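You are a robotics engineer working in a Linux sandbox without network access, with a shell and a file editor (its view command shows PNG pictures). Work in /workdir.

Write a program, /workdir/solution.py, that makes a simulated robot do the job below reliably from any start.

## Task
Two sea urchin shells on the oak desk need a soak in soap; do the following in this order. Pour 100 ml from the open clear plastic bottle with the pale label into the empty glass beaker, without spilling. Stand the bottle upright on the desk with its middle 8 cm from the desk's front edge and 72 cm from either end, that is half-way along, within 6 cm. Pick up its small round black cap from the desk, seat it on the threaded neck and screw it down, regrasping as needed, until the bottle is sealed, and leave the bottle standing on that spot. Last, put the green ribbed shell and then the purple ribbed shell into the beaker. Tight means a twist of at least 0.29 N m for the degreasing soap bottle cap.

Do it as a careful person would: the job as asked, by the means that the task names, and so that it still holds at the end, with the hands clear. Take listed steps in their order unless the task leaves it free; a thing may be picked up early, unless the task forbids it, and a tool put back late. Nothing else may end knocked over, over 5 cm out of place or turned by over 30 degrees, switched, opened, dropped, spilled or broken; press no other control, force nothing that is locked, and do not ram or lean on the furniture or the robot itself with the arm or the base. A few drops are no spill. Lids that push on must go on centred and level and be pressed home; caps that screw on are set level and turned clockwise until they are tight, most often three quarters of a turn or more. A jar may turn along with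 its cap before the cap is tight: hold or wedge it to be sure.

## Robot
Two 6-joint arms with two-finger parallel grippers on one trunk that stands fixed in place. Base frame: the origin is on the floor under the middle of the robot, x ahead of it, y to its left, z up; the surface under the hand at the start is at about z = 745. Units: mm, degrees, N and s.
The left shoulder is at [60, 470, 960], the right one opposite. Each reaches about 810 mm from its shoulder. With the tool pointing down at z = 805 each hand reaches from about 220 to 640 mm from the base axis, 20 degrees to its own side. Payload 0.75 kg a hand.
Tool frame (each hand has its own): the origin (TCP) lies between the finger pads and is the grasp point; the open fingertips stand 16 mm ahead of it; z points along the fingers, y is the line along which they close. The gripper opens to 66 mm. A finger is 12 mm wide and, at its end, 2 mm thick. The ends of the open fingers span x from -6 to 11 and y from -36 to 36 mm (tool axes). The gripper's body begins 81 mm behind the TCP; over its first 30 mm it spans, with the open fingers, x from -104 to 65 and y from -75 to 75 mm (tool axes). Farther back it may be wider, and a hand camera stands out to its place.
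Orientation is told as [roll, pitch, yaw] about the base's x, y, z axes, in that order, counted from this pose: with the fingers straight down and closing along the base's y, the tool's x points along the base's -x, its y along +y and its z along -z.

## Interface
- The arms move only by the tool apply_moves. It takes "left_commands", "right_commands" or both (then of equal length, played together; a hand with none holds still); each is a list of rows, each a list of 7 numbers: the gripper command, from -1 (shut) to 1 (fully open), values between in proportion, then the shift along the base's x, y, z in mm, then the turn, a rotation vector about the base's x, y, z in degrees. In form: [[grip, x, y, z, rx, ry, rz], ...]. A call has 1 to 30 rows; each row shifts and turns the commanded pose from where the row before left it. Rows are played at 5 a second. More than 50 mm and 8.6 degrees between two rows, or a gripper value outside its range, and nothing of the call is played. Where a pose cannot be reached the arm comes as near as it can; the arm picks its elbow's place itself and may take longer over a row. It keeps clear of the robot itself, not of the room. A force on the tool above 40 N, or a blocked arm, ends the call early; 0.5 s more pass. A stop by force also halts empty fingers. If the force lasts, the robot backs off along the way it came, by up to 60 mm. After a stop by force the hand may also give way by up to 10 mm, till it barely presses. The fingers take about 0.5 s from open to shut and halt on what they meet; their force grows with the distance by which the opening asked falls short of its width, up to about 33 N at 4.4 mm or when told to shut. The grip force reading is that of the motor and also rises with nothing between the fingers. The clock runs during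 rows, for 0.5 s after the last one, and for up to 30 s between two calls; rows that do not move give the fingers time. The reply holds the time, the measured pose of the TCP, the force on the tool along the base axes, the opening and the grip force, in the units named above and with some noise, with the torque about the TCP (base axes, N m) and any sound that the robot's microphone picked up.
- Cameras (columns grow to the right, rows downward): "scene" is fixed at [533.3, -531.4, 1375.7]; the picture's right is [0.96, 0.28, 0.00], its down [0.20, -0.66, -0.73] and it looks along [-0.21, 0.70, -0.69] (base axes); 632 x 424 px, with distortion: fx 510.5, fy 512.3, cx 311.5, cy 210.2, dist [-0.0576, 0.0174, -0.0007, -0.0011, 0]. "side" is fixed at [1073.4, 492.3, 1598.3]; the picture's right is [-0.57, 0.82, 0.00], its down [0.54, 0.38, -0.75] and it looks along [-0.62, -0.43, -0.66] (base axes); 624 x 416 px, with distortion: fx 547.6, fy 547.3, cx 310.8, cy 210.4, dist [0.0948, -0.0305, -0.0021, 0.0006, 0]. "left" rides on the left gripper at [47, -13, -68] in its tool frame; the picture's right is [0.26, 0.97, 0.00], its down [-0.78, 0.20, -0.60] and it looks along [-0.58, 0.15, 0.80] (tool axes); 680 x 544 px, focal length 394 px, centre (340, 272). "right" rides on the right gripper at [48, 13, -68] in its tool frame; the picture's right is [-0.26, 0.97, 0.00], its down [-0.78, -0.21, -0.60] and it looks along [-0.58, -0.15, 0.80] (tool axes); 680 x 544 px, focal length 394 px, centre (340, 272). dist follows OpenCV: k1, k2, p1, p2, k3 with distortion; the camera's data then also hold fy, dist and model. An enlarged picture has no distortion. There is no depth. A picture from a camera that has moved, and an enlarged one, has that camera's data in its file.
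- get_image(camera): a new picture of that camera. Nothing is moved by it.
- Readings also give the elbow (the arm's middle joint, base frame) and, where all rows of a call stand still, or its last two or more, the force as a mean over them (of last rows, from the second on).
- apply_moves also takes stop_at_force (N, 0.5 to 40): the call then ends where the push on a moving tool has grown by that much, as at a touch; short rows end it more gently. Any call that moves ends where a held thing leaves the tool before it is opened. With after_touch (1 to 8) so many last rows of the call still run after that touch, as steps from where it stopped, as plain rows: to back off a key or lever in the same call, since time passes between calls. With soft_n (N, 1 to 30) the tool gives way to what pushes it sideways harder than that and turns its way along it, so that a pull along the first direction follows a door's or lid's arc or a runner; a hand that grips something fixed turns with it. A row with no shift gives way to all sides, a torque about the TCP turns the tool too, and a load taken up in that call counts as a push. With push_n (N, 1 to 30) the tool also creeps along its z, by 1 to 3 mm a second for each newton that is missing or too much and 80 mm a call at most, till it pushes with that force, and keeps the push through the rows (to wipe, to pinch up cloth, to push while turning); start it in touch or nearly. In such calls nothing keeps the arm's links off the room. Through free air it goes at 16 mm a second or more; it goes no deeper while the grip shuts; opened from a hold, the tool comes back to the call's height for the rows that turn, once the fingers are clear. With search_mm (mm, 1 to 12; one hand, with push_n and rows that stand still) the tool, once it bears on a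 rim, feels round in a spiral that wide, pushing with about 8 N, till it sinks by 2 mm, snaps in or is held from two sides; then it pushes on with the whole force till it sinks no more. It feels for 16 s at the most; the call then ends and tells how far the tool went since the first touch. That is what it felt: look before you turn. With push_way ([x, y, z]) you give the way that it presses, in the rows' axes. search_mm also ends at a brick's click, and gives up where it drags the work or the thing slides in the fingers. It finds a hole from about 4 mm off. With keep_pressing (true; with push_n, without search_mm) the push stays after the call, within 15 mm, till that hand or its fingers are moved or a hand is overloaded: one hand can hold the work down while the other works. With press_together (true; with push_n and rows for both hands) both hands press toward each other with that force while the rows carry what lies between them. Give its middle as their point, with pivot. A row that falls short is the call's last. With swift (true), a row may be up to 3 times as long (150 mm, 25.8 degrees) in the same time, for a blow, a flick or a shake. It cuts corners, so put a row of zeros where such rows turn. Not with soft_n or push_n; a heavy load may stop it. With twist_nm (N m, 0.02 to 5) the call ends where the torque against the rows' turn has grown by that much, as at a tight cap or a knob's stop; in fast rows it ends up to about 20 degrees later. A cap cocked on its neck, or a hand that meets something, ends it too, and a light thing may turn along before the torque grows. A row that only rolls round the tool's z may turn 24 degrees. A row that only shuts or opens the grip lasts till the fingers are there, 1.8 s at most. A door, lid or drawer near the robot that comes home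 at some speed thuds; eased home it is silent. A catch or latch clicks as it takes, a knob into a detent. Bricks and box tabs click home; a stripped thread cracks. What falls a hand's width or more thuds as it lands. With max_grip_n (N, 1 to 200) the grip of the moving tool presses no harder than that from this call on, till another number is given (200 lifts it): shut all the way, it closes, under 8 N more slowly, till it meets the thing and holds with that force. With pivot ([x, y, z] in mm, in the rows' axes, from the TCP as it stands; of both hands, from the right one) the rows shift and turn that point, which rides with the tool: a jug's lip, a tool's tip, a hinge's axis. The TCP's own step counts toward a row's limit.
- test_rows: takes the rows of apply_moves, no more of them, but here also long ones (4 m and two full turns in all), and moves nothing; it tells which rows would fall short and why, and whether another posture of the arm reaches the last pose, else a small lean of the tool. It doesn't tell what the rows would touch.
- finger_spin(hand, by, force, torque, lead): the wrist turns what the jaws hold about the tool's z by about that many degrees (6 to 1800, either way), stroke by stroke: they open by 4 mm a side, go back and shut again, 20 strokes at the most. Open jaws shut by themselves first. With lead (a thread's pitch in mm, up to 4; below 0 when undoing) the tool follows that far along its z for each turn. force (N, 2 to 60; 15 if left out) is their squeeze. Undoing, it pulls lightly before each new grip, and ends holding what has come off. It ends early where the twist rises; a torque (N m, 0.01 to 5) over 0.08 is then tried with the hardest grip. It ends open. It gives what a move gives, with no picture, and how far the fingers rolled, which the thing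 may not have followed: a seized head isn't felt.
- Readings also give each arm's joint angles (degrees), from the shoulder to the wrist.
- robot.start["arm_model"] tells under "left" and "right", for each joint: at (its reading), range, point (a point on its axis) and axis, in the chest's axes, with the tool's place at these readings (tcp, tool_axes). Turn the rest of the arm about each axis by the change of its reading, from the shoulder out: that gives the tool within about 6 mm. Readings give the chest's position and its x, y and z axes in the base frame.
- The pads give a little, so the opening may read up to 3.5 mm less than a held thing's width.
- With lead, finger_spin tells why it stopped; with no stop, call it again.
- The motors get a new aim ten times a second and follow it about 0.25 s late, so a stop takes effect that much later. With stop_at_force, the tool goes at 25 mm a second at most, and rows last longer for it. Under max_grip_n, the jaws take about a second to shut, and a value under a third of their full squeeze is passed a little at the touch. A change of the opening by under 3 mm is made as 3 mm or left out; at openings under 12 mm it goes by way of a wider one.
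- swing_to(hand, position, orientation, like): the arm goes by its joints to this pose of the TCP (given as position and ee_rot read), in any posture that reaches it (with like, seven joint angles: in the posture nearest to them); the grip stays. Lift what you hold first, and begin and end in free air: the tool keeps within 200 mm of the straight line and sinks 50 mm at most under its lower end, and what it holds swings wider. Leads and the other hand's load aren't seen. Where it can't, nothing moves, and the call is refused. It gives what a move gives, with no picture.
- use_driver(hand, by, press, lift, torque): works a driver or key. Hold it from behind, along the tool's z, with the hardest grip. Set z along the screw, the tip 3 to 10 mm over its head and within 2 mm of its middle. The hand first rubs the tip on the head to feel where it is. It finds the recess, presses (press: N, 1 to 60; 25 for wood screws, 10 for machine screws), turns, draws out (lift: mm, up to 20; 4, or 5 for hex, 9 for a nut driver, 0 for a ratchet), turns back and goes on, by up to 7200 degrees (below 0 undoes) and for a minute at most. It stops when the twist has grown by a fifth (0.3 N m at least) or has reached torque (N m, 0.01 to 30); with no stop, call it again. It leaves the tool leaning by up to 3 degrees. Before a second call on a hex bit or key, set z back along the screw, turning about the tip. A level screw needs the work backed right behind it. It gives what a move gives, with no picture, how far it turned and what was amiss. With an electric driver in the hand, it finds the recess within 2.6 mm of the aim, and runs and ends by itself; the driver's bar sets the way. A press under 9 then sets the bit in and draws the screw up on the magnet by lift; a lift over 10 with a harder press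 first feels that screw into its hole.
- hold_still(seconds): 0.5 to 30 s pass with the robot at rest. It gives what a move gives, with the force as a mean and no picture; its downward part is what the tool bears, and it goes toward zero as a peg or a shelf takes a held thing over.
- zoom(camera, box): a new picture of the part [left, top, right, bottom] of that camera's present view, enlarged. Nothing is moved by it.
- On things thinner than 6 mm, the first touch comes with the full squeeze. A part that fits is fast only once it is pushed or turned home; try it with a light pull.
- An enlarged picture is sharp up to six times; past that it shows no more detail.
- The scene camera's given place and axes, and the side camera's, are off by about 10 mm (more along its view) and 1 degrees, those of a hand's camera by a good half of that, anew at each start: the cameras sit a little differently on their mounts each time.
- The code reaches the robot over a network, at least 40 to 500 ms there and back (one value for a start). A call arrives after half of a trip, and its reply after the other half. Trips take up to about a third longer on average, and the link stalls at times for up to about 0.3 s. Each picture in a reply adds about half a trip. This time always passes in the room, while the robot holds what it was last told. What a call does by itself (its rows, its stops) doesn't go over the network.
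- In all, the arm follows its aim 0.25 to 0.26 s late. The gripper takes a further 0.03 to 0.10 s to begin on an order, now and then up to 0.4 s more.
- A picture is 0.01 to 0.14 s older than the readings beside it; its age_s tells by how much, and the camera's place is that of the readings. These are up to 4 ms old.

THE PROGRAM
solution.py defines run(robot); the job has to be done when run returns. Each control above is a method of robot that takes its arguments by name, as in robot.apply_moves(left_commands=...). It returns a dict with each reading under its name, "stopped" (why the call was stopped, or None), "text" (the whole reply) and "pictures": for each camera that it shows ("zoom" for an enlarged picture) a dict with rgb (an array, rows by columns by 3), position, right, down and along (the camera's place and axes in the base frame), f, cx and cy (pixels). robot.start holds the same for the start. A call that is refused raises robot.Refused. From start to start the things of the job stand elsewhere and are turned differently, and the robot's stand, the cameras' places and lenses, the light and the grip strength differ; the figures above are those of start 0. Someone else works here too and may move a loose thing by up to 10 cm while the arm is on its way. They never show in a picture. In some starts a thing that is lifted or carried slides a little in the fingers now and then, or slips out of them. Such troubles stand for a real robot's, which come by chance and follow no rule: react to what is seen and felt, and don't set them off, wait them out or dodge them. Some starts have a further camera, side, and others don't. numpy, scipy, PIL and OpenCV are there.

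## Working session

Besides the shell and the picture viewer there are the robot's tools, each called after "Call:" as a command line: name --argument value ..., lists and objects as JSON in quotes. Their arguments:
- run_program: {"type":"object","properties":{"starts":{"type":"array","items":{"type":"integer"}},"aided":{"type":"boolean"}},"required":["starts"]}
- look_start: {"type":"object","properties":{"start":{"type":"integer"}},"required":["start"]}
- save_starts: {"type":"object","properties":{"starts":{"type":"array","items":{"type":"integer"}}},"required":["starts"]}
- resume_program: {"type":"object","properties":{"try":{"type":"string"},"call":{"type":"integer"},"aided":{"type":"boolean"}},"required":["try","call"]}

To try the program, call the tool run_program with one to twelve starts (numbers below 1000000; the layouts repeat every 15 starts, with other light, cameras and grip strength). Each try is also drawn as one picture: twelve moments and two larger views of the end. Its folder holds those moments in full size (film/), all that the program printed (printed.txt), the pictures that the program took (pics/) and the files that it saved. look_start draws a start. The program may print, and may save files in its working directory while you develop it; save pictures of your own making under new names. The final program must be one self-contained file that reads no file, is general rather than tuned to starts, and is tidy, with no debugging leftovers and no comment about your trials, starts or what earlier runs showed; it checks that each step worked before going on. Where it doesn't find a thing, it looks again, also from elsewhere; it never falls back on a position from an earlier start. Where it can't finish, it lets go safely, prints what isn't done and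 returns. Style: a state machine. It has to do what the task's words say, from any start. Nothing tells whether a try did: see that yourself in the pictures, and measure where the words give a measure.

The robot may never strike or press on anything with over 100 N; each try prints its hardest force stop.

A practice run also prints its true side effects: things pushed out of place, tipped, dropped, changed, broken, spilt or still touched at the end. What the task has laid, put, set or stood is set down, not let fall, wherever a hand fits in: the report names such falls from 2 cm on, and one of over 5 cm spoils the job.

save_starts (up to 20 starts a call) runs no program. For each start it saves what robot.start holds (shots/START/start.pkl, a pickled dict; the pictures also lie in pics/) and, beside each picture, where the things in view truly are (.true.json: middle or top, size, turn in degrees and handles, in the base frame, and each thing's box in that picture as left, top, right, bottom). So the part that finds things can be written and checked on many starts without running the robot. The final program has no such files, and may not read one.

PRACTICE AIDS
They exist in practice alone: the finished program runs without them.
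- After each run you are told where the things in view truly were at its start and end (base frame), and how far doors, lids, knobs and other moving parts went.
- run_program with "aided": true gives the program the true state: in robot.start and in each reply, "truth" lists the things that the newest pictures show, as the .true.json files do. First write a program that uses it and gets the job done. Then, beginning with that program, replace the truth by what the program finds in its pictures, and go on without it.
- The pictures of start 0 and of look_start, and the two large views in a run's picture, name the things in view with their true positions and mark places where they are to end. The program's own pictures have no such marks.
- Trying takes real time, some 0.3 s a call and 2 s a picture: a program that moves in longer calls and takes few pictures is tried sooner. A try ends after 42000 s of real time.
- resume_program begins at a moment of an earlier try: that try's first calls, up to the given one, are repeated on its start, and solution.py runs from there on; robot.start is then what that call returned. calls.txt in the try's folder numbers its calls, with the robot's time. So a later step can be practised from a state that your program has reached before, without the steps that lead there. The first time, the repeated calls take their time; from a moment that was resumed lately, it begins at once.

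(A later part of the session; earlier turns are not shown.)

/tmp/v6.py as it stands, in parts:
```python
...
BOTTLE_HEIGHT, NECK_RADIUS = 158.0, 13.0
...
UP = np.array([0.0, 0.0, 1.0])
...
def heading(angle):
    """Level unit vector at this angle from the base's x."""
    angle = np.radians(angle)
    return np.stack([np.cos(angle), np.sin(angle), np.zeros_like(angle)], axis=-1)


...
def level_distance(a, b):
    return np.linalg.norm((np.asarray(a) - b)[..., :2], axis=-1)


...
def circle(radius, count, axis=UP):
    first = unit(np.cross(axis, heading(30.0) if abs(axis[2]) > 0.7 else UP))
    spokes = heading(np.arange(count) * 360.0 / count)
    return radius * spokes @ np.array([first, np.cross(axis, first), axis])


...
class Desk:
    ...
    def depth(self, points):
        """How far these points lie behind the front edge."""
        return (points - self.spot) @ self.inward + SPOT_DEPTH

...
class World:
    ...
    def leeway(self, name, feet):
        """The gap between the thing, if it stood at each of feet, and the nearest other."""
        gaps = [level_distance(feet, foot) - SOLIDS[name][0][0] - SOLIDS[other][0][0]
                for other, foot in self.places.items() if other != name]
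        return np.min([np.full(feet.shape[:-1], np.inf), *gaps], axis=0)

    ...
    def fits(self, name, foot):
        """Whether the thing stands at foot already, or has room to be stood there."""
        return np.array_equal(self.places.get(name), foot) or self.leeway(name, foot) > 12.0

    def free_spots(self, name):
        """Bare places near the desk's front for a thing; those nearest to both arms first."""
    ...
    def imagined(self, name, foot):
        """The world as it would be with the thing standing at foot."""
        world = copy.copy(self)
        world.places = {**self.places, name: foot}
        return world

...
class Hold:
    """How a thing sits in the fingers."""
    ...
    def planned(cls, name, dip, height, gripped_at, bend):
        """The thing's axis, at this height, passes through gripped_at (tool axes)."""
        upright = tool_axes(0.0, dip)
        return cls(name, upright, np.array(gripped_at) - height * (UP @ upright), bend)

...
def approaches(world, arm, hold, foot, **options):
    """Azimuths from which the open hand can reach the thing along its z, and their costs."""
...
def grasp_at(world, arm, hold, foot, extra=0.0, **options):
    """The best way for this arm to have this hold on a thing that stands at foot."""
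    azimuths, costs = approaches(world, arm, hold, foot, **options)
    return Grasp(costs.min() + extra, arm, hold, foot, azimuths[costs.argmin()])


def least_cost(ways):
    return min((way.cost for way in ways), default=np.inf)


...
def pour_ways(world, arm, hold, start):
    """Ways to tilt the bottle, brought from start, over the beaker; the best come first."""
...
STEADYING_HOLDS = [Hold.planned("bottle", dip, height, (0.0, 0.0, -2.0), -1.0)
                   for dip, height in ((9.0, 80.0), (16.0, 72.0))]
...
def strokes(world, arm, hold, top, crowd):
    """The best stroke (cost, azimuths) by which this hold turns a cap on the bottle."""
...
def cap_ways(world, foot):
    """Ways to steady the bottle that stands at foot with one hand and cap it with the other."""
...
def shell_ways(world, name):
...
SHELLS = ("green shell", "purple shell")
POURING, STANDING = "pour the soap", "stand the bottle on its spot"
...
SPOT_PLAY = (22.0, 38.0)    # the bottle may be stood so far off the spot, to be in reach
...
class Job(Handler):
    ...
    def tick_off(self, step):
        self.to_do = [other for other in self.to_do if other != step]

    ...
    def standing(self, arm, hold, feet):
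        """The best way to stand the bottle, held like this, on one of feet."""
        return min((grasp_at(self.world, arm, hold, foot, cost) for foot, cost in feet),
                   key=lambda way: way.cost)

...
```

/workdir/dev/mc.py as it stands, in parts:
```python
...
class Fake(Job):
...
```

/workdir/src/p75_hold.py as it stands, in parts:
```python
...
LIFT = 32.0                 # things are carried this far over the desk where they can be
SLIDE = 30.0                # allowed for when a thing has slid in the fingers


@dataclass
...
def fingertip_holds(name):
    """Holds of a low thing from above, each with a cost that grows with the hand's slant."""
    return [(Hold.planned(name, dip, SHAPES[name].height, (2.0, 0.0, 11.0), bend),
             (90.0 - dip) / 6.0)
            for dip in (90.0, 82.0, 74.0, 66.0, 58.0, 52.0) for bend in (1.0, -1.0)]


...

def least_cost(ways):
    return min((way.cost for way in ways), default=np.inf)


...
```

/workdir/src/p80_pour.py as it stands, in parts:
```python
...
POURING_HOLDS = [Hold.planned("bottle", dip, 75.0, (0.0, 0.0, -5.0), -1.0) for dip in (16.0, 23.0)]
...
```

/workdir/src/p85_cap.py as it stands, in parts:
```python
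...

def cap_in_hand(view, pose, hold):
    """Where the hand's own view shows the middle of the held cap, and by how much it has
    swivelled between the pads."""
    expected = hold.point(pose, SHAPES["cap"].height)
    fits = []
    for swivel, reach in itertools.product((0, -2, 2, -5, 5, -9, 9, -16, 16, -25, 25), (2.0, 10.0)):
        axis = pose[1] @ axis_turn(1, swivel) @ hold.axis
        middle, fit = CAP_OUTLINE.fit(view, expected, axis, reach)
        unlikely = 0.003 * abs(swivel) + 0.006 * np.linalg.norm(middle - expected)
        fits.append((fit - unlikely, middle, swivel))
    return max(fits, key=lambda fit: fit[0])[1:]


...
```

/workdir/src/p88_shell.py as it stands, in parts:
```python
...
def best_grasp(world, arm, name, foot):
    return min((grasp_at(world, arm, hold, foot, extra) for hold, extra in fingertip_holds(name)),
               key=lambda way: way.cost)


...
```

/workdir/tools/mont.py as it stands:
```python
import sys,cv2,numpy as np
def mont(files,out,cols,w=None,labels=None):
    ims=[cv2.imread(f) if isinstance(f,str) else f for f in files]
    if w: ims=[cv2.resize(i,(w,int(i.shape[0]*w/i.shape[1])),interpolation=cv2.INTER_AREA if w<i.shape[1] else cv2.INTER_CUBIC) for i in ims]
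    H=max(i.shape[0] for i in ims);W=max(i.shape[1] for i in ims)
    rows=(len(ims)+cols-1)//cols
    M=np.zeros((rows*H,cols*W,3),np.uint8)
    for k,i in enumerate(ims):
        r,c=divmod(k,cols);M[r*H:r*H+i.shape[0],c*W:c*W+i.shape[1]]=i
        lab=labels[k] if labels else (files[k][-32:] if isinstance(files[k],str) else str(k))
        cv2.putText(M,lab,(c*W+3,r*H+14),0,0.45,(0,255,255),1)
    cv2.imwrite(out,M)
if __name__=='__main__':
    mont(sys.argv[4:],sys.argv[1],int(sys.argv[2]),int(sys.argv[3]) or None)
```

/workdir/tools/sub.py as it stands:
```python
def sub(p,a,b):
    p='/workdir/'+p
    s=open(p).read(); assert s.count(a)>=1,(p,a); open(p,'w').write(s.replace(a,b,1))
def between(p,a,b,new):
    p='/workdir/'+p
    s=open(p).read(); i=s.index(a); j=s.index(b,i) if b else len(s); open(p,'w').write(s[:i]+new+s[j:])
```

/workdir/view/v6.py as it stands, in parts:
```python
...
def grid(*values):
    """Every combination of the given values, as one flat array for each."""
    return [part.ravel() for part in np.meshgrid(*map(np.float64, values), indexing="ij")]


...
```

```bash
cd /workdir/dev && cat > t_137.py <<'E'
from mc import *
f=CUR[0]=Fake(2,0); w=f.world
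for a in f.arms: a.zero*=0; a.mount*=0
P={'bottle':(555,87),'beaker':(472,19),'green shell':(349,-168),'purple shell':(503,-81),'cap':(566,170)}
w.places={n:np.r_[p,w.top] for n,p in P.items()}; w.desk.spot[:2]=(488,92)
print('depths',{n:round(w.desk.depth(p)) for n,p in w.places.items()})
f.tick_off(POURING)
spot=w.desk.spot
for foot in np.vstack([spot,*(spot+circle(r,12) for r in (22,38,46))]):
    ww=w.imagined('bottle',foot)
    cw=[x for x in cap_ways(ww,foot)]
    st=[[round(approaches(ww,a,h,foot)[1].min(),0) for h in STEADYING_HOLDS] for a in f.arms]
    ph=[[round(grasp_at(w,a,h,foot).cost,0) for h in POURING_HOLDS] for a in f.arms]
    print((foot-spot)[:2].round(),'d%.0f'%w.desk.depth(foot),'lee %.0f'%w.leeway('bottle',foot),'cap %.0f'%least_cost(cw),np.array(st).ravel(),np.array(ph).ravel())
E
python t_137.py; sed -n 1,50p ../src/p80_pour.py; grep -n "SPOT_DEPTH" ../src/*.py | head -3
```

```text
depths {'bottle': 131, 'beaker': 120, 'green shell': 166, 'purple shell': 213, 'cap': 80}
[0. 0.] d80 lee 6 cap inf [ 6.  6. inf inf] [inf inf inf inf]
[-11.  19.] d59 lee 23 cap inf [ 2.  1. inf inf] [ 2.  2. inf inf]
[-19.  11.] d59 lee 15 cap inf [ 2.  2. inf inf] [ 2.  2. inf inf]
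[-22.   0.] d64 lee 4 cap inf [ 4.  3. inf inf] [inf inf inf inf]
[-19. -11.] d74 lee -7 cap inf [ 9.  9. inf inf] [inf inf inf inf]
[-11. -19.] d86 lee -15 cap inf [17. 16. inf inf] [inf inf inf inf]
[  0. -22.] d96 lee -16 cap inf [21. 20. inf inf] [inf inf inf inf]
[ 11. -19.] d101 lee -9 cap inf [inf inf inf inf] [inf inf inf inf]
[ 19. -11.] d101 lee 2 cap inf [15. 14. inf inf] [inf inf inf inf]
[22. -0.] d96 lee 13 cap inf [ 8.  7. inf inf] [ 9.  8. inf inf]
[19. 11.] d86 lee 22 cap inf [ 4.  4. inf inf] [ 5.  5. inf inf]
[11. 19.] d74 lee 27 cap inf [ 2.  2. inf inf] [ 3.  3. inf inf]
[ 0. 22.] d64 lee 27 cap inf [ 2.  2. inf inf] [ 2.  2. inf inf]
[-19.  33.] d43 lee 37 cap inf [ 0.  0. inf inf] [ 0.  0. inf inf]
[-33.  19.] d43 lee 25 cap inf [ 0.  0. inf inf] [ 1.  0. inf inf]
[-38.   0.] d53 lee 7 cap inf [ 2.  1. inf inf] [inf inf inf inf]
[-33. -19.] d70 lee -12 cap inf [12. 11. inf inf] [inf inf inf inf]
[-19. -33.] d90 lee -29 cap inf [inf inf inf inf] [inf inf inf inf]
[  0. -38.] d107 lee -31 cap inf [inf inf inf inf] [inf inf inf inf]
[ 19. -33.] d117 lee -16 cap inf [inf inf inf inf] [inf inf inf inf]
[ 33. -19.] d117 lee 4 cap inf [inf inf inf inf] [inf inf inf inf]
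[38. -0.] d107 lee 22 cap inf [ 7.  7. inf inf] [ 8.  7. inf inf]
[33. 19.] d90 lee 27 cap inf [ 2.  2. inf inf] [ 2.  2. inf inf]
[19. 33.] d70 lee 27 cap inf [ 0.  0. inf inf] [ 0.  0. inf inf]
[ 0. 38.] d53 lee 41 cap inf [ 0.  0. inf inf] [ 0.  0. inf inf]
[-23.  40.] d36 lee 44 cap inf [ 0.  0. inf inf] [ 0.  0. inf inf]
[-40.  23.] d36 lee 30 cap inf [ 0.  0. inf inf] [ 0.  0. inf inf]
[-46.   0.] d47 lee 10 cap inf [ 1.  1. inf inf] [inf inf inf inf]
[-40. -23.] d68 lee -14 cap inf [12. 11. inf inf] [inf inf inf inf]
[-23. -40.] d92 lee -35 cap inf [inf inf inf inf] [inf inf inf inf]
[  0. -46.] d113 lee -38 cap inf [inf inf inf inf] [inf inf inf inf]
[ 23. -40.] d124 lee -18 cap inf [inf inf inf inf] [inf inf inf inf]
[ 40. -23.] d124 lee 6 cap inf [inf inf inf inf] [inf inf inf inf]
[46. -0.] d113 lee 27 cap inf [ 6.  6. inf inf] [ 7.  7. inf inf]
[40. 23.] d92 lee 20 cap inf [ 0.  0. inf inf] [ 1.  1. inf inf]
[23. 40.] d68 lee 20 cap inf [ 0.  0. inf inf] [ 0.  0. inf inf]
[ 0. 46.] d47 lee 37 cap inf [ 0.  0. inf inf] [ 0.  0. inf inf]


# ---------------------------------------------------------------------------
# Pouring
# ---------------------------------------------------------------------------

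# For each tilt, where the lip goes: how far short of the beaker's axis, how far over its rim.
TILTS = (0.0, 20.0, 40.0, 55.0, 65.0, 75.0, 85.0, 100.0)
LIP_SHORT = (88.0, 66.0, 42.0, 24.0, 14.0, 12.0, 11.0, 9.0)
LIP_OVER = (98.0, 98.0, 89.0, 70.0, 52.0, 33.0, 22.0, 17.0)
POURING_HOLDS = [Hold.planned("bottle", dip, 75.0, (0.0, 0.0, -5.0), -1.0) for dip in (16.0, 23.0)]


def pour_pose(hold, beaker, azimuth, side, tilt):
    """The tool's pose for the bottle tilted to the hand's left (side 1) or right (-1)."""
    tilt = np.asarray(tilt, float)
    frame = axis_turn(2, azimuth)
    axes = frame @ axis_turn(0, -side * tilt) @ hold.upright
    lip = hold.foot + np.array([0.0, side * NECK_RADIUS, BOTTLE_HEIGHT]) @ hold.upright
    short, over = (np.interp(tilt, TILTS, table)[..., None] for table in (LIP_SHORT, LIP_OVER))
    aim = beaker + (SHAPES["beaker"].height + over) * UP - side * short * frame[..., 1]
    return aim - axes @ lip, axes


@dataclass
class PourWay:
    cost: float
    azimuth: float
    side: float


def pour_ways(world, arm, hold, start):
    """Ways to tilt the bottle, brought from start, over the beaker; the best come first."""
    beaker, ways = world.places["beaker"], []
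    azimuths, awkward = azimuths_for(arm, beaker, 50.0)
    for side in (1.0, -1.0):
        places, axes = pour_pose(hold, beaker, azimuths[:, None], side, np.arange(0.0, 105.0, 8.0))
        joints = arm.kin.inverse(places, axes, hold.bend)
        in_sight = 3.0 * side * arm.side        # the bottle had best be beyond the watcher
        cost = awkward + in_sight + 0.02 * level_distance(places[:, 0], start) + np.maximum(
            way_cost(world, arm, joints, 5.0, opening=58.0, load=NO_LOAD, ignore=("bottle",)),
            way_cost(world, arm, joints, 8.0, opening=58.0, load=hold.load,
                     ignore=("bottle", "beaker")))
        ways += [PourWay(*way, side) for way in zip(cost, azimuths) if np.isfinite(way[0])]
    return sorted(ways, key=lambda way: way.cost)


class Gauge:
    """Reads the beaker's content in the pictures of a camera that stands still.

../src/p00_head.py:25:SPOT_DEPTH = 80.0           # the bottle is to stand this far from the desk's front edge
../src/p60_world.py:34:        return (points - self.spot) @ self.inward + SPOT_DEPTH
../src/p60_world.py:39:                + np.multiply.outer(depth - SPOT_DEPTH, self.inward))
```

```bash
cd /workdir && grep -h "Setback" runs/0[3-4]*/printed.txt | sed 's/^[0-9. ]*//' | sort | uniq -c | sort -rn | head -40; ls runs | wc -l; ls runs/040_start137; cat src/p88_shell.py; sed -n 90,228p src/p85_cap.py
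```

```text
     12 Setback in take_bottle: there is no way to take the bottle
     12 Setback in steady_bottle: the bottle is no longer where it was
      6 Setback in take_shell: the green shell is no longer where it was
      6 Setback in stand_bottle: the bottle has slid in the fingers
      6 Setback in aim_bottle: the bottle has slid in the fingers
      5 Setback in take_shell: the purple shell is no longer where it was
      4 Setback in seat_cap: the cap has slid in the fingers
      3 Setback in screw_cap: the left arm was stopped: it did not follow its orders
      2 Setback in take_shell: the purple shell has been moved
      2 Setback in take_shell: the green shell has been moved
      2 Setback in take_bottle: the left arm was stopped: it did not follow its orders
      2 Setback in pour: no soap is seen in the beaker
      2 Setback in aim_bottle: there is no way to pour
      2 Setback in aim_bottle: the beaker is no longer where it was
      2 Setback in aim_bottle: the beaker has been moved
      1 Setback in take_shell: the purple shell is not between the fingers
      1 Setback in take_shell: the purple shell has slipped out of the fingers
      1 Setback in take_bottle: the beaker has been moved
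      1 Setback in stand_bottle: there is no way to stand the bottle
      1 Setback in pour: the beaker no longer shows what was in it
      1 Setback in pour: the beaker is no longer where it was
      1 Setback in aim_bottle: the beaker was not found
186
calls.txt
film
film.png
pics
printed.txt
solution.py


# ---------------------------------------------------------------------------
# Shells
# ---------------------------------------------------------------------------

RELEASE_PLAY = 5.0          # the fingers open by this much to let a shell go
RELAY_COST = 15.0
HOVER = 35.0                # a shell waits this far over the place where it is let go


def finger_points(opening):
    """Points along the outer edges of both fingers, tool axes."""
    table = np.array(FINGER[::-1], float)
    z = np.arange(-50.0, 17.0, 2.0)
    low, high, outer = (np.interp(z, table[:, 0], table[:, k]) for k in (1, 2, 4))
    return np.vstack([np.column_stack([x, side * (outer + opening / 2.0 - 33.0), z])
                      for x in (low, high) for side in (1.0, -1.0)])


def release_place(hold, axes, opening):
    """Where the tool, turned like axes, holds a shell lowest in the beaker's mouth; from
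    the beaker's foot."""
    middle = axes @ (hold.foot + SHAPES[hold.name].height * hold.axis)
    fingers = finger_points(opening + 1.0) @ axes.T - middle
    too_wide = np.hypot(fingers[:, 0], fingers[:, 1]) > Gauge.RADIUS - 3.0
    return (SHAPES["beaker"].height + 2.0 - fingers[too_wide, 2].min()) * UP - middle


@dataclass
class Drop:
    cost: float
    axes: np.ndarray
    bend: float


def drops(world, arm, hold):
    """Ways for this arm to lower a shell into the beaker's mouth."""
    beaker = world.places["beaker"]
    azimuths, awkward = azimuths_for(arm, beaker)
    for dip, bend in itertools.product((90.0, 80.0, 70.0, 60.0, 50.0, 42.0), (1.0, -1.0)):
        axes = tool_axes(azimuths, dip)
        offset = release_place(hold, tool_axes(0.0, dip), 47.0)
        places = beaker + axis_turn(2, azimuths) @ offset
        joints = arm.kin.inverse(places[:, None] + np.array([0.0, HOVER])[:, None] * UP,
                                 axes[:, None], bend)
        costs = awkward + (90.0 - dip) / 4.0 + way_cost(
            world, arm, joints, opening=48.0, load=NO_LOAD, ignore=("beaker", hold.name))
        yield Drop(costs.min(), axes[costs.argmin()], bend)


def shows_afloat(view, name, beaker):
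    """Whether the view shows this shell in the beaker, bright on the dark soap."""
    points = beaker + 38.0 * UP + np.array([circle(radius, 24) for radius in (8, 16, 22, 27)])
    tone = sampled(tones(view), view.project(points))
    log("afloat", name, np.mean((SHAPES[name].shade(tone) > 0.15) & (tone[..., 0] > 3.7)))
    return np.mean((SHAPES[name].shade(tone) > 0.15) & (tone[..., 0] > 3.7)) > 0.08


def best_grasp(world, arm, name, foot):
    return min((grasp_at(world, arm, hold, foot, extra) for hold, extra in fingertip_holds(name)),
               key=lambda way: way.cost)


@dataclass
class ShellWay:
    cost: float
    grasp: Grasp
    relay: Grasp | None     # how the shell is first laid down for the other hand


def shell_ways(world, name):
    for arm, other in itertools.permutations(world.arms):
        grasp = best_grasp(world, arm, name, world.places[name])
        direct, second = (min(drop.cost for drop in drops(world, hand, grasp.hold))
                          for hand in (arm, other))
        yield ShellWay(grasp.cost + direct, grasp, None)
        if np.isfinite(grasp.cost) and second + RELAY_COST < direct:
            for foot in world.free_spots(name)[:5]:
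                relay = grasp_at(world, arm, grasp.hold, foot)
                cost = relay.cost + best_grasp(world, other, name, foot).cost + second
                yield ShellWay(grasp.cost + cost + RELAY_COST, grasp, relay)

    @property
    def height(self):
        return (self.hold.point(self.arm.pose) - self.top)[2]

    @property
    def twist(self):
        """The torque with which the cap resists being turned."""
        along = self.arm.pose[1][:, 2]
        return self.arm.moment @ along / along[2]

    def report(self, tag):
        arm = self.arm
        log(tag, "t %.0f" % self.crew.reply["t"], self.hold.point(arm.pose) - self.top, "az %.0f" % self.hold.azimuth(arm.pose[1]),
            "w", arm.width, self.crew.reply["stopped"], self.crew.tr("bottle"))

    def measure_cap(self):
        """Notes how the cap sits in the fingers; gives the picture, with the cap left out."""
        view, hold, (place, axes) = self.crew.look(self.arm), self.hold, self.arm.pose
        self.crew.keep("cap%d" % self.crew.robot.count, view)
        middle, swivel = cap_in_hand(view, (place, axes), hold)
        log("cap in hand", (middle - hold.point((place, axes), 8.0)) @ axes, swivel)
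        hold.upright = hold.upright @ axis_turn(1, -swivel)
        hold.foot = (middle - place) @ axes - SHAPES["cap"].height * hold.axis
        if (np.linalg.norm(hold.foot - self.as_taken.foot) > 6.0
                or hold.axis @ self.as_taken.axis < 0.98):
            hold.upright, hold.foot = self.as_taken.upright, self.as_taken.foot
            raise BadHold("the cap has slid in the fingers")
        CAP_OUTLINE.hide(view, middle, axes @ hold.axis)
        return view

    def line_up(self):
        """Brings the cap closely over the neck, measuring both in the same pictures."""
        arm, azimuth = self.arm, self.stroke[0]
        self.measure_cap()
        for height in (9.0, 4.0, 3.5, 3.0):
            self.crew.ease(arm, *self.pose(height, azimuth), within=0.15 * height)
            view = self.measure_cap()
            collar, fit = NECK_OUTLINE.fit(view, self.top - COLLAR_DEPTH * UP, UP, 6.0)
            log("neck", collar + COLLAR_DEPTH * UP - self.top, "%.2f" % fit)
            if fit > 0.45:
                self.top = collar + COLLAR_DEPTH * UP - self.AIM_SHORT * heading(azimuth)
            self.report("over")
            if self.height < 6.0 and level_distance(self.hold.point(arm.pose), self.top) < 0.6:
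                return

    def wall_brightness(self, view):
        """How bright the view is where the lower half of the cap's wall should be."""
        edge = self.hold.point(self.arm.pose)
        wall = edge + 17.0 * heading(bearing(view.origin - edge) + np.arange(-45.0, 46.0, 3.0))
        pixels = view.project([wall + 3.0 * UP, wall + 6.0 * UP])
        return np.nanmean(sampled(tones(view), pixels)[..., 0])

    def lower(self):
        """Lowers the cap, and tells whether it has slid over the neck, rather than given
        way in the fingers. If it bears on the rim, the hand feels for the way."""
        crew, arm, azimuth = self.crew, self.arm, self.stroke[0]
        dark = self.wall_brightness(crew.look(arm))
        crew.glide(arm, *self.pose(-9.0, azimuth), speed=2.5, rest=3)
        self.report("first")
        if self.height < -5.0:
            crew.glide(arm, *self.pose(-15.0, azimuth), speed=2.5, rest=3)
            self.report("seated")
        if self.height > self.SEATED:
            crew.feel_down(arm)
            self.report("searched")
        view = crew.look(arm); crew.keep("down%d" % crew.robot.count, view)
        _, swivel = cap_in_hand(view, arm.pose, self.hold)
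        log("cap down", _ - 8.0 * UP - self.top, swivel, "wall %.2f %.2f" % (dark, self.wall_brightness(view)))
        return (self.height < self.SEATED and abs(swivel) < 10.0
                and self.wall_brightness(view) < dark + 0.3)

    def seat(self):
        """Sets the cap on the neck."""
        self.measure_cap()
        self.crew.carry(self.arm, *self.pose(32.0, self.stroke[0]))
        for _ in range(3):
            self.line_up()
            if self.lower():
                self.arm.hold, self.cap_height = None, self.height
                return
            self.take_off()
        raise BadHold("the cap does not slide over the neck")

    def take_off(self):
        """Turns the cap back and lifts it off."""
        self.arm.hold = self.hold
        self.turn_back(self.height)
        self.crew.glide(self.arm, *self.pose(32.0, self.stroke[0]), speed=6.0)

    def turn_back(self, height):
        """Turns the hand about the neck to the start of its stroke."""
        middle = self.stroke.mean()
        now = middle + wrapped(self.hold.azimuth(self.arm.pose[1]) - middle)
        path = self.joints(height, np.linspace(now, self.stroke[0], 12))
        self.crew.follow(self.arm, path, rest=2)

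    def regrip(self):
        """Takes hold of the cap on the neck at the start of a stroke."""
        crew, arm = self.crew, self.arm
        crew.set_grip(arm, 52.0)
        if np.linalg.norm(self.hold.point(arm.pose) - self.top) > 25.0:
            crew.go(arm, self.joints(35.0, self.stroke[0]), within=2.0)
            crew.ease(arm, *self.pose(self.cap_height, self.stroke[0]))
        self.turn_back(self.cap_height)
        crew.settle(arm, self.joints(self.cap_height, self.stroke[0]), 1.0)
        crew.squeeze(arm, "cap", 200.0)

    def turn(self):
        """One stroke, pressing lightly; tells whether the cap is tight. If the fingers
        are too weak for TIGHT, they slip on the cap at a twist that is still enough."""
        azimuths = np.arange(self.stroke[0] - 5.0, self.stroke[-1] - 1.0, -5.0)
        path, twist, tight = self.joints(self.cap_height - 3.0, azimuths), 0.0, False
        trace = []
        while len(path) and not tight:
            part, path = np.split(path, [1 if twist > 0.2 else 3])
            self.crew.send(self.arm, self.arm.orders_along(part))
            before, twist = twist, self.twist
            self.turned += 5.0 * len(part)
            self.turned_firmly += 5.0 * (twist > self.FIRM)
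            tight = (before > 0.2 and twist > self.TIGHT) or self.turned_firmly >= 25.0
            trace.append("%.0f:%.2f" % (self.turned, twist))
        log(*trace); self.report("turned")
        self.cap_height = max(self.height, self.cap_height - 1.3)
        return tight

    def screw(self):
        """Turns the cap stroke by stroke until it is tight."""
        self.regrip()
        while not self.turn():
            if self.turned > self.MOST_TURN:
                self.take_off()
                raise BadHold("the cap does not take the thread")
            self.regrip()
        if self.turned < self.LEAST_TURN:
            self.take_off()
            raise BadHold("the cap is cocked")
        with contextlib.suppress(Setback):      # the wound-up wrist is still off its order
            self.crew.set_grip(self.arm, 52.0)
        self.crew.keep("tight", self.crew.look(self.arm))
```

```bash
cd /workdir/dev && cat > t_static.py <<'E'
from mc import *
def job(seed):
    f=CUR[0]=Fake(seed,0); w=f.world; r=f.rng; t=time.time()
    for _ in range(200):
        p=f.true['beaker']+heading(r.uniform(0,360))*r.uniform(30,100)
        if 45<w.desk.depth(p)<285 and p[0]>260 and w.imagined('bottle',np.zeros(3)).leeway('beaker',p)>15: break
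    d=(p-f.true['beaker']).round()[:2]; w.places['beaker']=p; start=w.places.pop('bottle')
    spot=np.r_[w.desk.spot[:2],w.top]
    feet=list(f.feet()); why=[]
    pour=[least_cost(pour_ways(w,a,h,start)) for a in f.arms for h in POURING_HOLDS]
    stand0=[f.standing(a,h,[(x,0) for x,c in feet]).cost for a in f.arms for h in POURING_HOLDS]
    st=[f.standing(a,h,feet) for a in f.arms for h in POURING_HOLDS]
    if not np.isfinite(min(pour)): why.append('pour')
    if not np.isfinite(min(stand0)): why.append('stand')
    elif not np.isfinite(least_cost(st)): why.append('cap')
    else:
        w.places['bottle']=min(st,key=lambda x:x.cost).foot; w.places.pop('cap')
        for n in SHELLS:
            if not np.isfinite(least_cost(shell_ways(w,n))): why.append(n+' %.0f'%level_distance(w.places[n],p))
            w.places.pop(n)
    return seed,seed%15,d.tolist(),why,round(time.time()-t)
if __name__=='__main__':
    from multiprocessing import Pool
    with Pool(2) as p: res=p.map(job,range(int(sys.argv[1]),int(sys.argv[2])),1)
    for x in res:
        if x[3]: print(x)
    print(len(res),np.mean([x[4] for x in res]))
E
timeout 570 python t_static.py 0 150
```

```text
(29, 14, [-74.0, -34.0], ['cap'], 2)
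(62, 2, [-34.0, 22.0], ['cap'], 2)
(81, 6, [72.0, 61.0], ['green shell 333', 'purple shell 205'], 4)
(107, 2, [-38.0, 12.0], ['cap'], 2)
(117, 12, [81.0, 13.0], ['green shell 364', 'purple shell 194'], 4)
(122, 2, [-34.0, 44.0], ['stand'], 2)
(137, 2, [-59.0, 4.0], ['cap'], 2)
150 4.973333333333334
```

```bash
cd /workdir && cat > /tmp/e1.py <<'E'
from sub import sub
sub('src/p85_cap.py','''def cap_in_hand(view, pose, hold):''','''def cap_relays(world, foot):
    """Ways to lay the cap elsewhere first, if the hand that is to cap the bottle at foot
    cannot get at it where it lies."""
    world = world.imagined("bottle", foot)
    grasp = min((best_grasp(world, arm, "cap", world.places["cap"]) for arm in world.arms),
                key=lambda way: way.cost)
    relays = [grasp_at(world, grasp.arm, grasp.hold, spot, grasp.cost)
              for spot in world.free_spots("cap")[:8]]
    for relay in relays:
        if np.isfinite(relay.cost):
            cost = least_cost(cap_ways(world.imagined("cap", relay.foot), foot))
            yield Fetch(cost + relay.cost + RELAY_COST, grasp, relay)


def cap_in_hand(view, pose, hold):''')
sub('src/p88_shell.py','''def best_grasp(world, arm, name, foot):
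    return min((grasp_at(world, arm, hold, foot, extra) for hold, extra in fingertip_holds(name)),
               key=lambda way: way.cost)


@dataclass
class ShellWay:
    cost: float
    grasp: Grasp
    relay: Grasp | None     # how the shell is first laid down for the other hand


''','')
sub('src/p88_shell.py','RELAY_COST = 15.0\n','')
sub('src/p88_shell.py','yield ShellWay(grasp.cost + direct','yield Fetch(grasp.cost + direct')
sub('src/p88_shell.py','yield ShellWay(grasp.cost + cost','yield Fetch(grasp.cost + cost')
sub('src/p75_hold.py','''SLIDE = 30.0                # allowed for when a thing has slid in the fingers
''','''SLIDE = 30.0                # allowed for when a thing has slid in the fingers
RELAY_COST = 15.0           # of laying a thing down for the other hand
''')
sub('src/p75_hold.py','''def least_cost(ways):''','''def best_grasp(world, arm, name, foot):
    return min((grasp_at(world, arm, hold, foot, extra) for hold, extra in fingertip_holds(name)),
               key=lambda way: way.cost)


@dataclass
class Fetch:
    cost: float
    grasp: Grasp
    relay: Grasp | None     # how the thing is first laid down for the other hand


def least_cost(ways):''')
E
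PYTHONPATH=tools python /tmp/e1.py && cd dev && cat > t_137b.py <<'E'
from mc import *
def setup(seed):
    f=CUR[0]=Fake(seed if seed>0 else 2,0); w=f.world; r=f.rng
    if seed<0:
        P={'bottle':(555,87),'beaker':(472,19),'green shell':(349,-168),'purple shell':(503,-81),'cap':(566,170)}
        w.places={n:np.r_[p,w.top] for n,p in P.items()}; w.desk.spot[:2]=(488,92); return f
    for _ in range(200):
        p=f.true['beaker']+heading(r.uniform(0,360))*r.uniform(30,100)
        if 45<w.desk.depth(p)<285 and p[0]>260 and w.imagined('bottle',np.zeros(3)).leeway('beaker',p)>15: break
    w.places['beaker']=p; return f
if __name__=='__main__':
  for seed in (-1,29,62,107,137):
    f=setup(seed); w=f.world; w.places.pop('bottle'); spot=np.r_[w.desk.spot[:2],w.top]
    print(seed,{n:p[:2].round().tolist() for n,p in w.places.items()},spot.round())
    for foot in np.vstack([spot,*(spot+circle(r,8) for r in SPOT_PLAY)]):
        if not w.fits('bottle',foot): continue
        t=time.time(); ws=list(cap_relays(w,foot))
        print('  ',(foot-spot)[:2].round(),[(round(x.cost,0),x.grasp.arm.name[0],x.relay.foot[:2].round().tolist()) for x in ws if np.isfinite(x.cost)][:4],len(ws),'%.1fs'%(time.time()-t))
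E
python t_137b.py | sed 's/np.float64//g'
```

```text
-1 {'beaker': [472.0, 19.0], 'green shell': [349.0, -168.0], 'purple shell': [503.0, -81.0], 'cap': [566.0, 170.0]} [488.  92. 749.]
   [-11.  19.] [] 7 0.6s
   [19. 11.] [] 7 0.5s
   [ 6. 21.] [] 7 0.5s
   [-19.  33.] [] 6 0.4s
   [-37.  10.] [] 6 0.4s
   [ 37. -10.] [] 7 0.4s
   [33. 19.] [] 8 0.6s
   [10. 37.] [] 8 0.6s
29 {'beaker': [388.0, 213.0], 'cap': [331.0, 309.0], 'green shell': [421.0, 47.0], 'purple shell': [498.0, 99.0]} [340. 210. 742.]
   [-37.  10.] [] 8 0.4s
   [-33. -19.] [] 6 0.3s
62 {'beaker': [505.0, 45.0], 'cap': [558.0, 173.0], 'green shell': [341.0, -165.0], 'purple shell': [495.0, -78.0]} [484.  97. 744.]
   [-19.  33.] [] 8 0.6s
   [-37.  10.] [] 8 0.6s
   [10. 37.] [] 8 0.6s
107 {'beaker': [512.0, 31.0], 'cap': [570.0, 169.0], 'green shell': [353.0, -169.0], 'purple shell': [507.0, -82.0]} [495.  93. 745.]
   [-11.  19.] [] 7 0.5s
   [ 6. 21.] [] 8 0.6s
   [-19.  33.] [] 8 0.6s
   [-37.  10.] [] 7 0.6s
   [33. 19.] [] 8 0.6s
   [10. 37.] [] 8 0.6s
137 {'beaker': [485.0, 28.0], 'cap': [563.0, 174.0], 'green shell': [346.0, -164.0], 'purple shell': [500.0, -77.0]} [486.  94. 744.]
   [-11.  19.] [] 7 0.6s
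   [ 6. 21.] [] 7 0.6s
   [-19.  33.] [] 7 0.6s
   [-37.  10.] [] 7 0.6s
   [33. 19.] [] 8 0.6s
   [10. 37.] [] 8 0.6s
```

```bash
cd /workdir/dev && cat > t_137c.py <<'E'
from t_137b import *
for seed in (-1,29,62):
    f=setup(seed); w=f.world; w.places.pop('bottle'); spot=np.r_[w.desk.spot[:2],w.top]
    print(seed,{n:p[:2].round().tolist() for n,p in w.places.items()},spot.round())
    for foot in np.vstack([spot,*(spot+circle(r,12) for r in (22,38,46))]):
        ww=w.imagined('bottle',foot); we=copy.copy(ww); we.places={'bottle':foot,'cap':w.places['cap']}
        if w.leeway('bottle',foot)<0: continue
        row=[]
        for a in f.arms:
            row.append([min(strokes(x,a,h,foot+BOTTLE_HEIGHT*UP,None)[0]+e for h,e in fingertip_holds('cap')) for x in (ww,we)]+[best_grasp(ww,a,'cap',w.places['cap']).cost])
        print('  ',(foot-spot)[:2].round(),'lee %.0f'%w.leeway('bottle',foot),'reachR %.0f'%level_distance(foot,f.arms[1].kin.shoulder),np.round(row).ravel(), '%.0f %.0f'%(least_cost(cap_ways(ww,foot)),least_cost(cap_ways(we,foot))))
E
python t_137c.py | sed 's/np.float64//g'
```

```text
-1 {'beaker': [472.0, 19.0], 'green shell': [349.0, -168.0], 'purple shell': [503.0, -81.0], 'cap': [566.0, 170.0]} [488.  92. 749.]
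   [0. 0.] lee 6 reachR 706 [10. 10.  6. inf inf inf] inf 16
   [-11.  19.] lee 23 reachR 715 [ 8.  8.  8. inf inf inf] inf 17
   [-19.  11.] lee 15 reachR 704 [ 8.  8.  5. inf inf inf] inf 15
   [-22.   0.] lee 4 reachR 693 [ 9.  9.  3. inf inf inf] inf 14
   [ 19. -11.] lee 2 reachR 710 [12. 12.  5. inf inf inf] inf 17
   [22. -0.] lee 13 reachR 720 [12. 12.  7. inf inf inf] inf 18
   [19. 11.] lee 22 reachR 727 [11. 11.  9. inf inf inf] inf 19
   [11. 19.] lee 27 reachR 728 [10. 10. 10. inf inf inf] inf 20
   [ 0. 22.] lee 27 reachR 724 [ 9.  9. 10. inf inf inf] inf 19
   [-19.  33.] lee 37 reachR 722 [ 7.  7.  9. inf inf inf] inf 17
   [-33.  19.] lee 25 reachR 703 [ 7.  7.  3. inf inf inf] inf 12
   [-38.   0.] lee 7 reachR 684 [ 8.  8.  2. inf inf inf] inf 13
   [ 33. -19.] lee 4 reachR 712 [13. 13.  4. inf inf inf] inf 21
   [38. -0.] lee 22 reachR 730 [13. 13.  7. inf inf inf] inf 20
   [33. 19.] lee 27 reachR 742 [12. 12. 13. inf inf inf] inf 25
   [19. 33.] lee 27 reachR 744 [10. 10. 16. inf inf inf] inf 26
   [ 0. 38.] lee 41 reachR 737 [ 8.  8. 13. inf inf inf] inf 22
   [-23.  40.] lee 44 reachR 725 [ 6.  6.  8. inf inf inf] inf 18
   [-40.  23.] lee 30 reachR 702 [ 6.  6.  2. inf inf inf] inf 11
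   [-46.   0.] lee 10 reachR 680 [ 7.  7.  2. inf inf inf] inf 12
   [ 40. -23.] lee 6 reachR 714 [14. 14.  4. inf inf inf] inf 22
   [46. -0.] lee 27 reachR 735 [13. 13.  7. inf inf inf] inf 21
   [40. 23.] lee 20 reachR 749 [12. 12. 14. inf inf inf] inf 34
   [23. 40.] lee 20 reachR 752 [ 9.  9. 22. inf inf inf] inf inf
   [ 0. 46.] lee 37 reachR 744 [ 8.  8. 16. inf inf inf] inf 26
29 {'beaker': [388.0, 213.0], 'cap': [331.0, 309.0], 'green shell': [421.0, 47.0], 'purple shell': [498.0, 99.0]} [340. 210. 742.]
   [-22.   0.] lee 2 reachR 727 [ 5.  5.  6. inf inf inf] inf 12
   [-19.  33.] lee 5 reachR 759 [ 5.  5. 10. inf inf inf] inf inf
   [-33.  19.] lee 14 reachR 741 [ 5.  5.  7. inf inf inf] inf 26
   [-38.   0.] lee 17 reachR 722 [ 5.  5.  6. inf inf inf] inf 12
   [-33. -19.] lee 15 reachR 706 [ 5.  5.  3. inf inf inf] inf 9
   [-19. -33.] lee 7 reachR 698 [ 5.  5.  2. inf inf inf] inf 9
   [-23.  40.] lee 11 reachR 764 [ 5.  5. 13. inf inf inf] inf inf
   [-40.  23.] lee 22 reachR 743 [ 5.  5.  8. inf inf inf] inf inf
   [-46.   0.] lee 25 reachR 719 [ 5.  5.  5. inf inf inf] 25 12
   [-40. -23.] lee 23 reachR 699 [ 5.  5.  3. inf inf inf] 22 9
   [-23. -40.] lee 14 reachR 690 [ 5.  5.  2. inf inf inf] 24 9
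62 {'beaker': [505.0, 45.0], 'cap': [558.0, 173.0], 'green shell': [341.0, -165.0], 'purple shell': [495.0, -78.0]} [484.  97. 744.]
   [-11.  19.] lee 9 reachR 717 [ 8.  8.  9. inf inf inf] inf 18
   [-19.  11.] lee 5 reachR 706 [ 8.  8.  6. inf inf inf] inf 16
   [11. 19.] lee 2 reachR 730 [ 9.  9. 11. inf inf inf] inf 22
   [ 0. 22.] lee 8 reachR 726 [ 8.  8. 10. inf inf inf] inf 21
   [-19.  33.] lee 25 reachR 724 [ 6.  6. 10. inf inf inf] inf 19
   [-33.  19.] lee 20 reachR 705 [ 6.  6.  5. inf inf inf] inf 15
   [-38.   0.] lee 9 reachR 686 [ 7.  7.  2. inf inf inf] inf 12
   [33. 19.] lee 3 reachR 743 [11. 11. 13. inf inf inf] inf 33
   [19. 33.] lee 16 reachR 746 [ 9.  9. 18. inf inf inf] inf 36
   [ 0. 38.] lee 23 reachR 739 [ 7.  7. 15. inf inf inf] inf 25
   [-23.  40.] lee 33 reachR 727 [ 6.  6. 11. inf inf inf] inf 19
   [-40.  23.] lee 27 reachR 704 [ 5.  5.  3. inf inf inf] 27 12
   [-46.   0.] lee 16 reachR 681 [ 6.  6.  2. inf inf inf] inf 12
   [40. 23.] lee 8 reachR 750 [11. 11. 15. inf inf inf] inf inf
   [23. 40.] lee 16 reachR 754 [ 9.  9. 23. inf inf inf] inf inf
   [ 0. 46.] lee 31 reachR 745 [ 7.  7. 18. inf inf inf] inf 33
```

```bash
cd /workdir/dev && grep -n "SHAPES = " -B3 -A22 ../src/p50_sight.py | cut -c1-130; cat > t_137d.py <<'E'
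from t_137b import *
import lib
H=[(9,100),(16,100),(23,100),(30,100),(23,92),(30,92),(37,92),(30,84),(37,84)]
print(H)
for seed in (-1,29,62,107,137):
    f=setup(seed); w=f.world; w.places.pop('bottle'); spot=np.r_[w.desk.spot[:2],w.top]
    print(seed)
    for foot in np.vstack([spot,*(spot+circle(r,8) for r in (22,38))]):
        if not w.fits('bottle',foot): continue
        row=[]
        for d,h in H:
            lib.STEADYING_HOLDS[:]=[Hold.planned("bottle", d, h, (0.0, 0.0, -2.0), -1.0)]
            row.append(least_cost(cap_ways(w,foot)))
        print('  ',(foot-spot)[:2].round(),np.round(row))
E
python t_137d.py | sed 's/np.float64//g'
```

```text
206-
207-CAP_PROFILE = [(17.0, -8.0), (17.0, 8.0)]
208-CAPPED_BOTTLE = Lump(153.0, CAP_PROFILE, blackness, (0.2, 0.3))
209:SHAPES = {"purple shell": Lump(12.0, shell_profile(21.0, 25.0), purpleness, (0.2, 0.25), 4.5),
210-          "green shell": Lump(11.5, shell_profile(20.0, 24.0), greenness, (0.17, 0.23), 4.5),
211-          "cap": Lump(8.0, CAP_PROFILE, blackness, (0.27, 0.35)),
212-          "bottle": Ring(142.0, 15.3, 2.6, darkness, (0.2, 0.4)),
213-          "beaker": Ring(94.3, 34.8, 2.8, dimness, (0.1, 0.25))}
214-
215-
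216-def warmth_at(view, places):
217-    """How much like oak these places look; NaN where the robot's plate hides them."""
218-    warmth = cv2.GaussianBlur(tones(view)[..., 1] - tones(view)[..., 2], (0, 0), 1.0)
219-    laid = sampled(warmth, view.project(places))
220-    drop = view.origin[2] - places[..., 2]
221-    over = view.origin + (places - view.origin) * ((view.origin[2] - PLATE[1, 2]) / drop)[..., None]
222-    hidden = ((np.minimum(over[..., 0], places[..., 0]) < PLATE[1, 0] + 15.0)
223-              & (np.abs(over[..., 1]) < PLATE[1, 1] + 15.0))
224-    laid[hidden | (level_distance(places, view.origin) > 3.0 * drop)] = np.nan
225-    return laid
226-
227-
228-def seen_mean(values):
229-    """Mean over the views that show a value; near 0 where few do."""
230-    return np.nansum(values, axis=0) / (np.sum(~np.isnan(values), axis=0) + 0.5)
231-
[(9, 100), (16, 100), (23, 100), (30, 100), (23, 92), (30, 92), (37, 92), (30, 84), (37, 84)]
-1
   [-11.  19.] [inf inf inf inf inf inf inf inf inf]
   [19. 11.] [inf inf inf inf inf inf inf inf inf]
   [ 6. 21.] [inf inf inf inf inf inf inf inf inf]
   [-19.  33.] [inf inf inf inf inf inf inf inf inf]
   [-37.  10.] [inf inf inf inf inf inf inf inf inf]
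   [ 37. -10.] [inf inf inf inf inf inf inf inf inf]
   [33. 19.] [inf inf inf inf inf inf inf inf inf]
   [10. 37.] [inf inf inf inf inf inf inf inf inf]
29
   [-37.  10.] [inf inf inf 44. inf 44. inf inf inf]
   [-33. -19.] [inf 29. 33. 37. 31. 40. inf 42. inf]
62
   [-19.  33.] [inf inf inf inf inf inf inf inf inf]
   [-37.  10.] [inf inf inf inf inf inf inf inf inf]
   [10. 37.] [inf inf inf inf inf inf inf inf inf]
107
   [-11.  19.] [inf inf inf inf inf inf inf inf inf]
   [ 6. 21.] [inf inf inf inf inf inf inf inf inf]
   [-19.  33.] [41. 45. inf inf inf inf inf inf inf]
   [-37.  10.] [inf 51. inf inf inf inf inf inf inf]
   [33. 19.] [inf inf inf inf inf inf inf inf inf]
   [10. 37.] [inf inf inf inf inf inf inf inf inf]
137
   [-11.  19.] [inf inf inf inf inf inf inf inf inf]
   [ 6. 21.] [inf inf inf inf inf inf inf inf inf]
   [-19.  33.] [inf inf inf inf inf inf inf inf inf]
   [-37.  10.] [inf inf inf inf inf inf inf inf inf]
   [33. 19.] [inf inf inf inf inf inf inf inf inf]
   [10. 37.] [inf inf inf inf inf inf inf inf inf]
```

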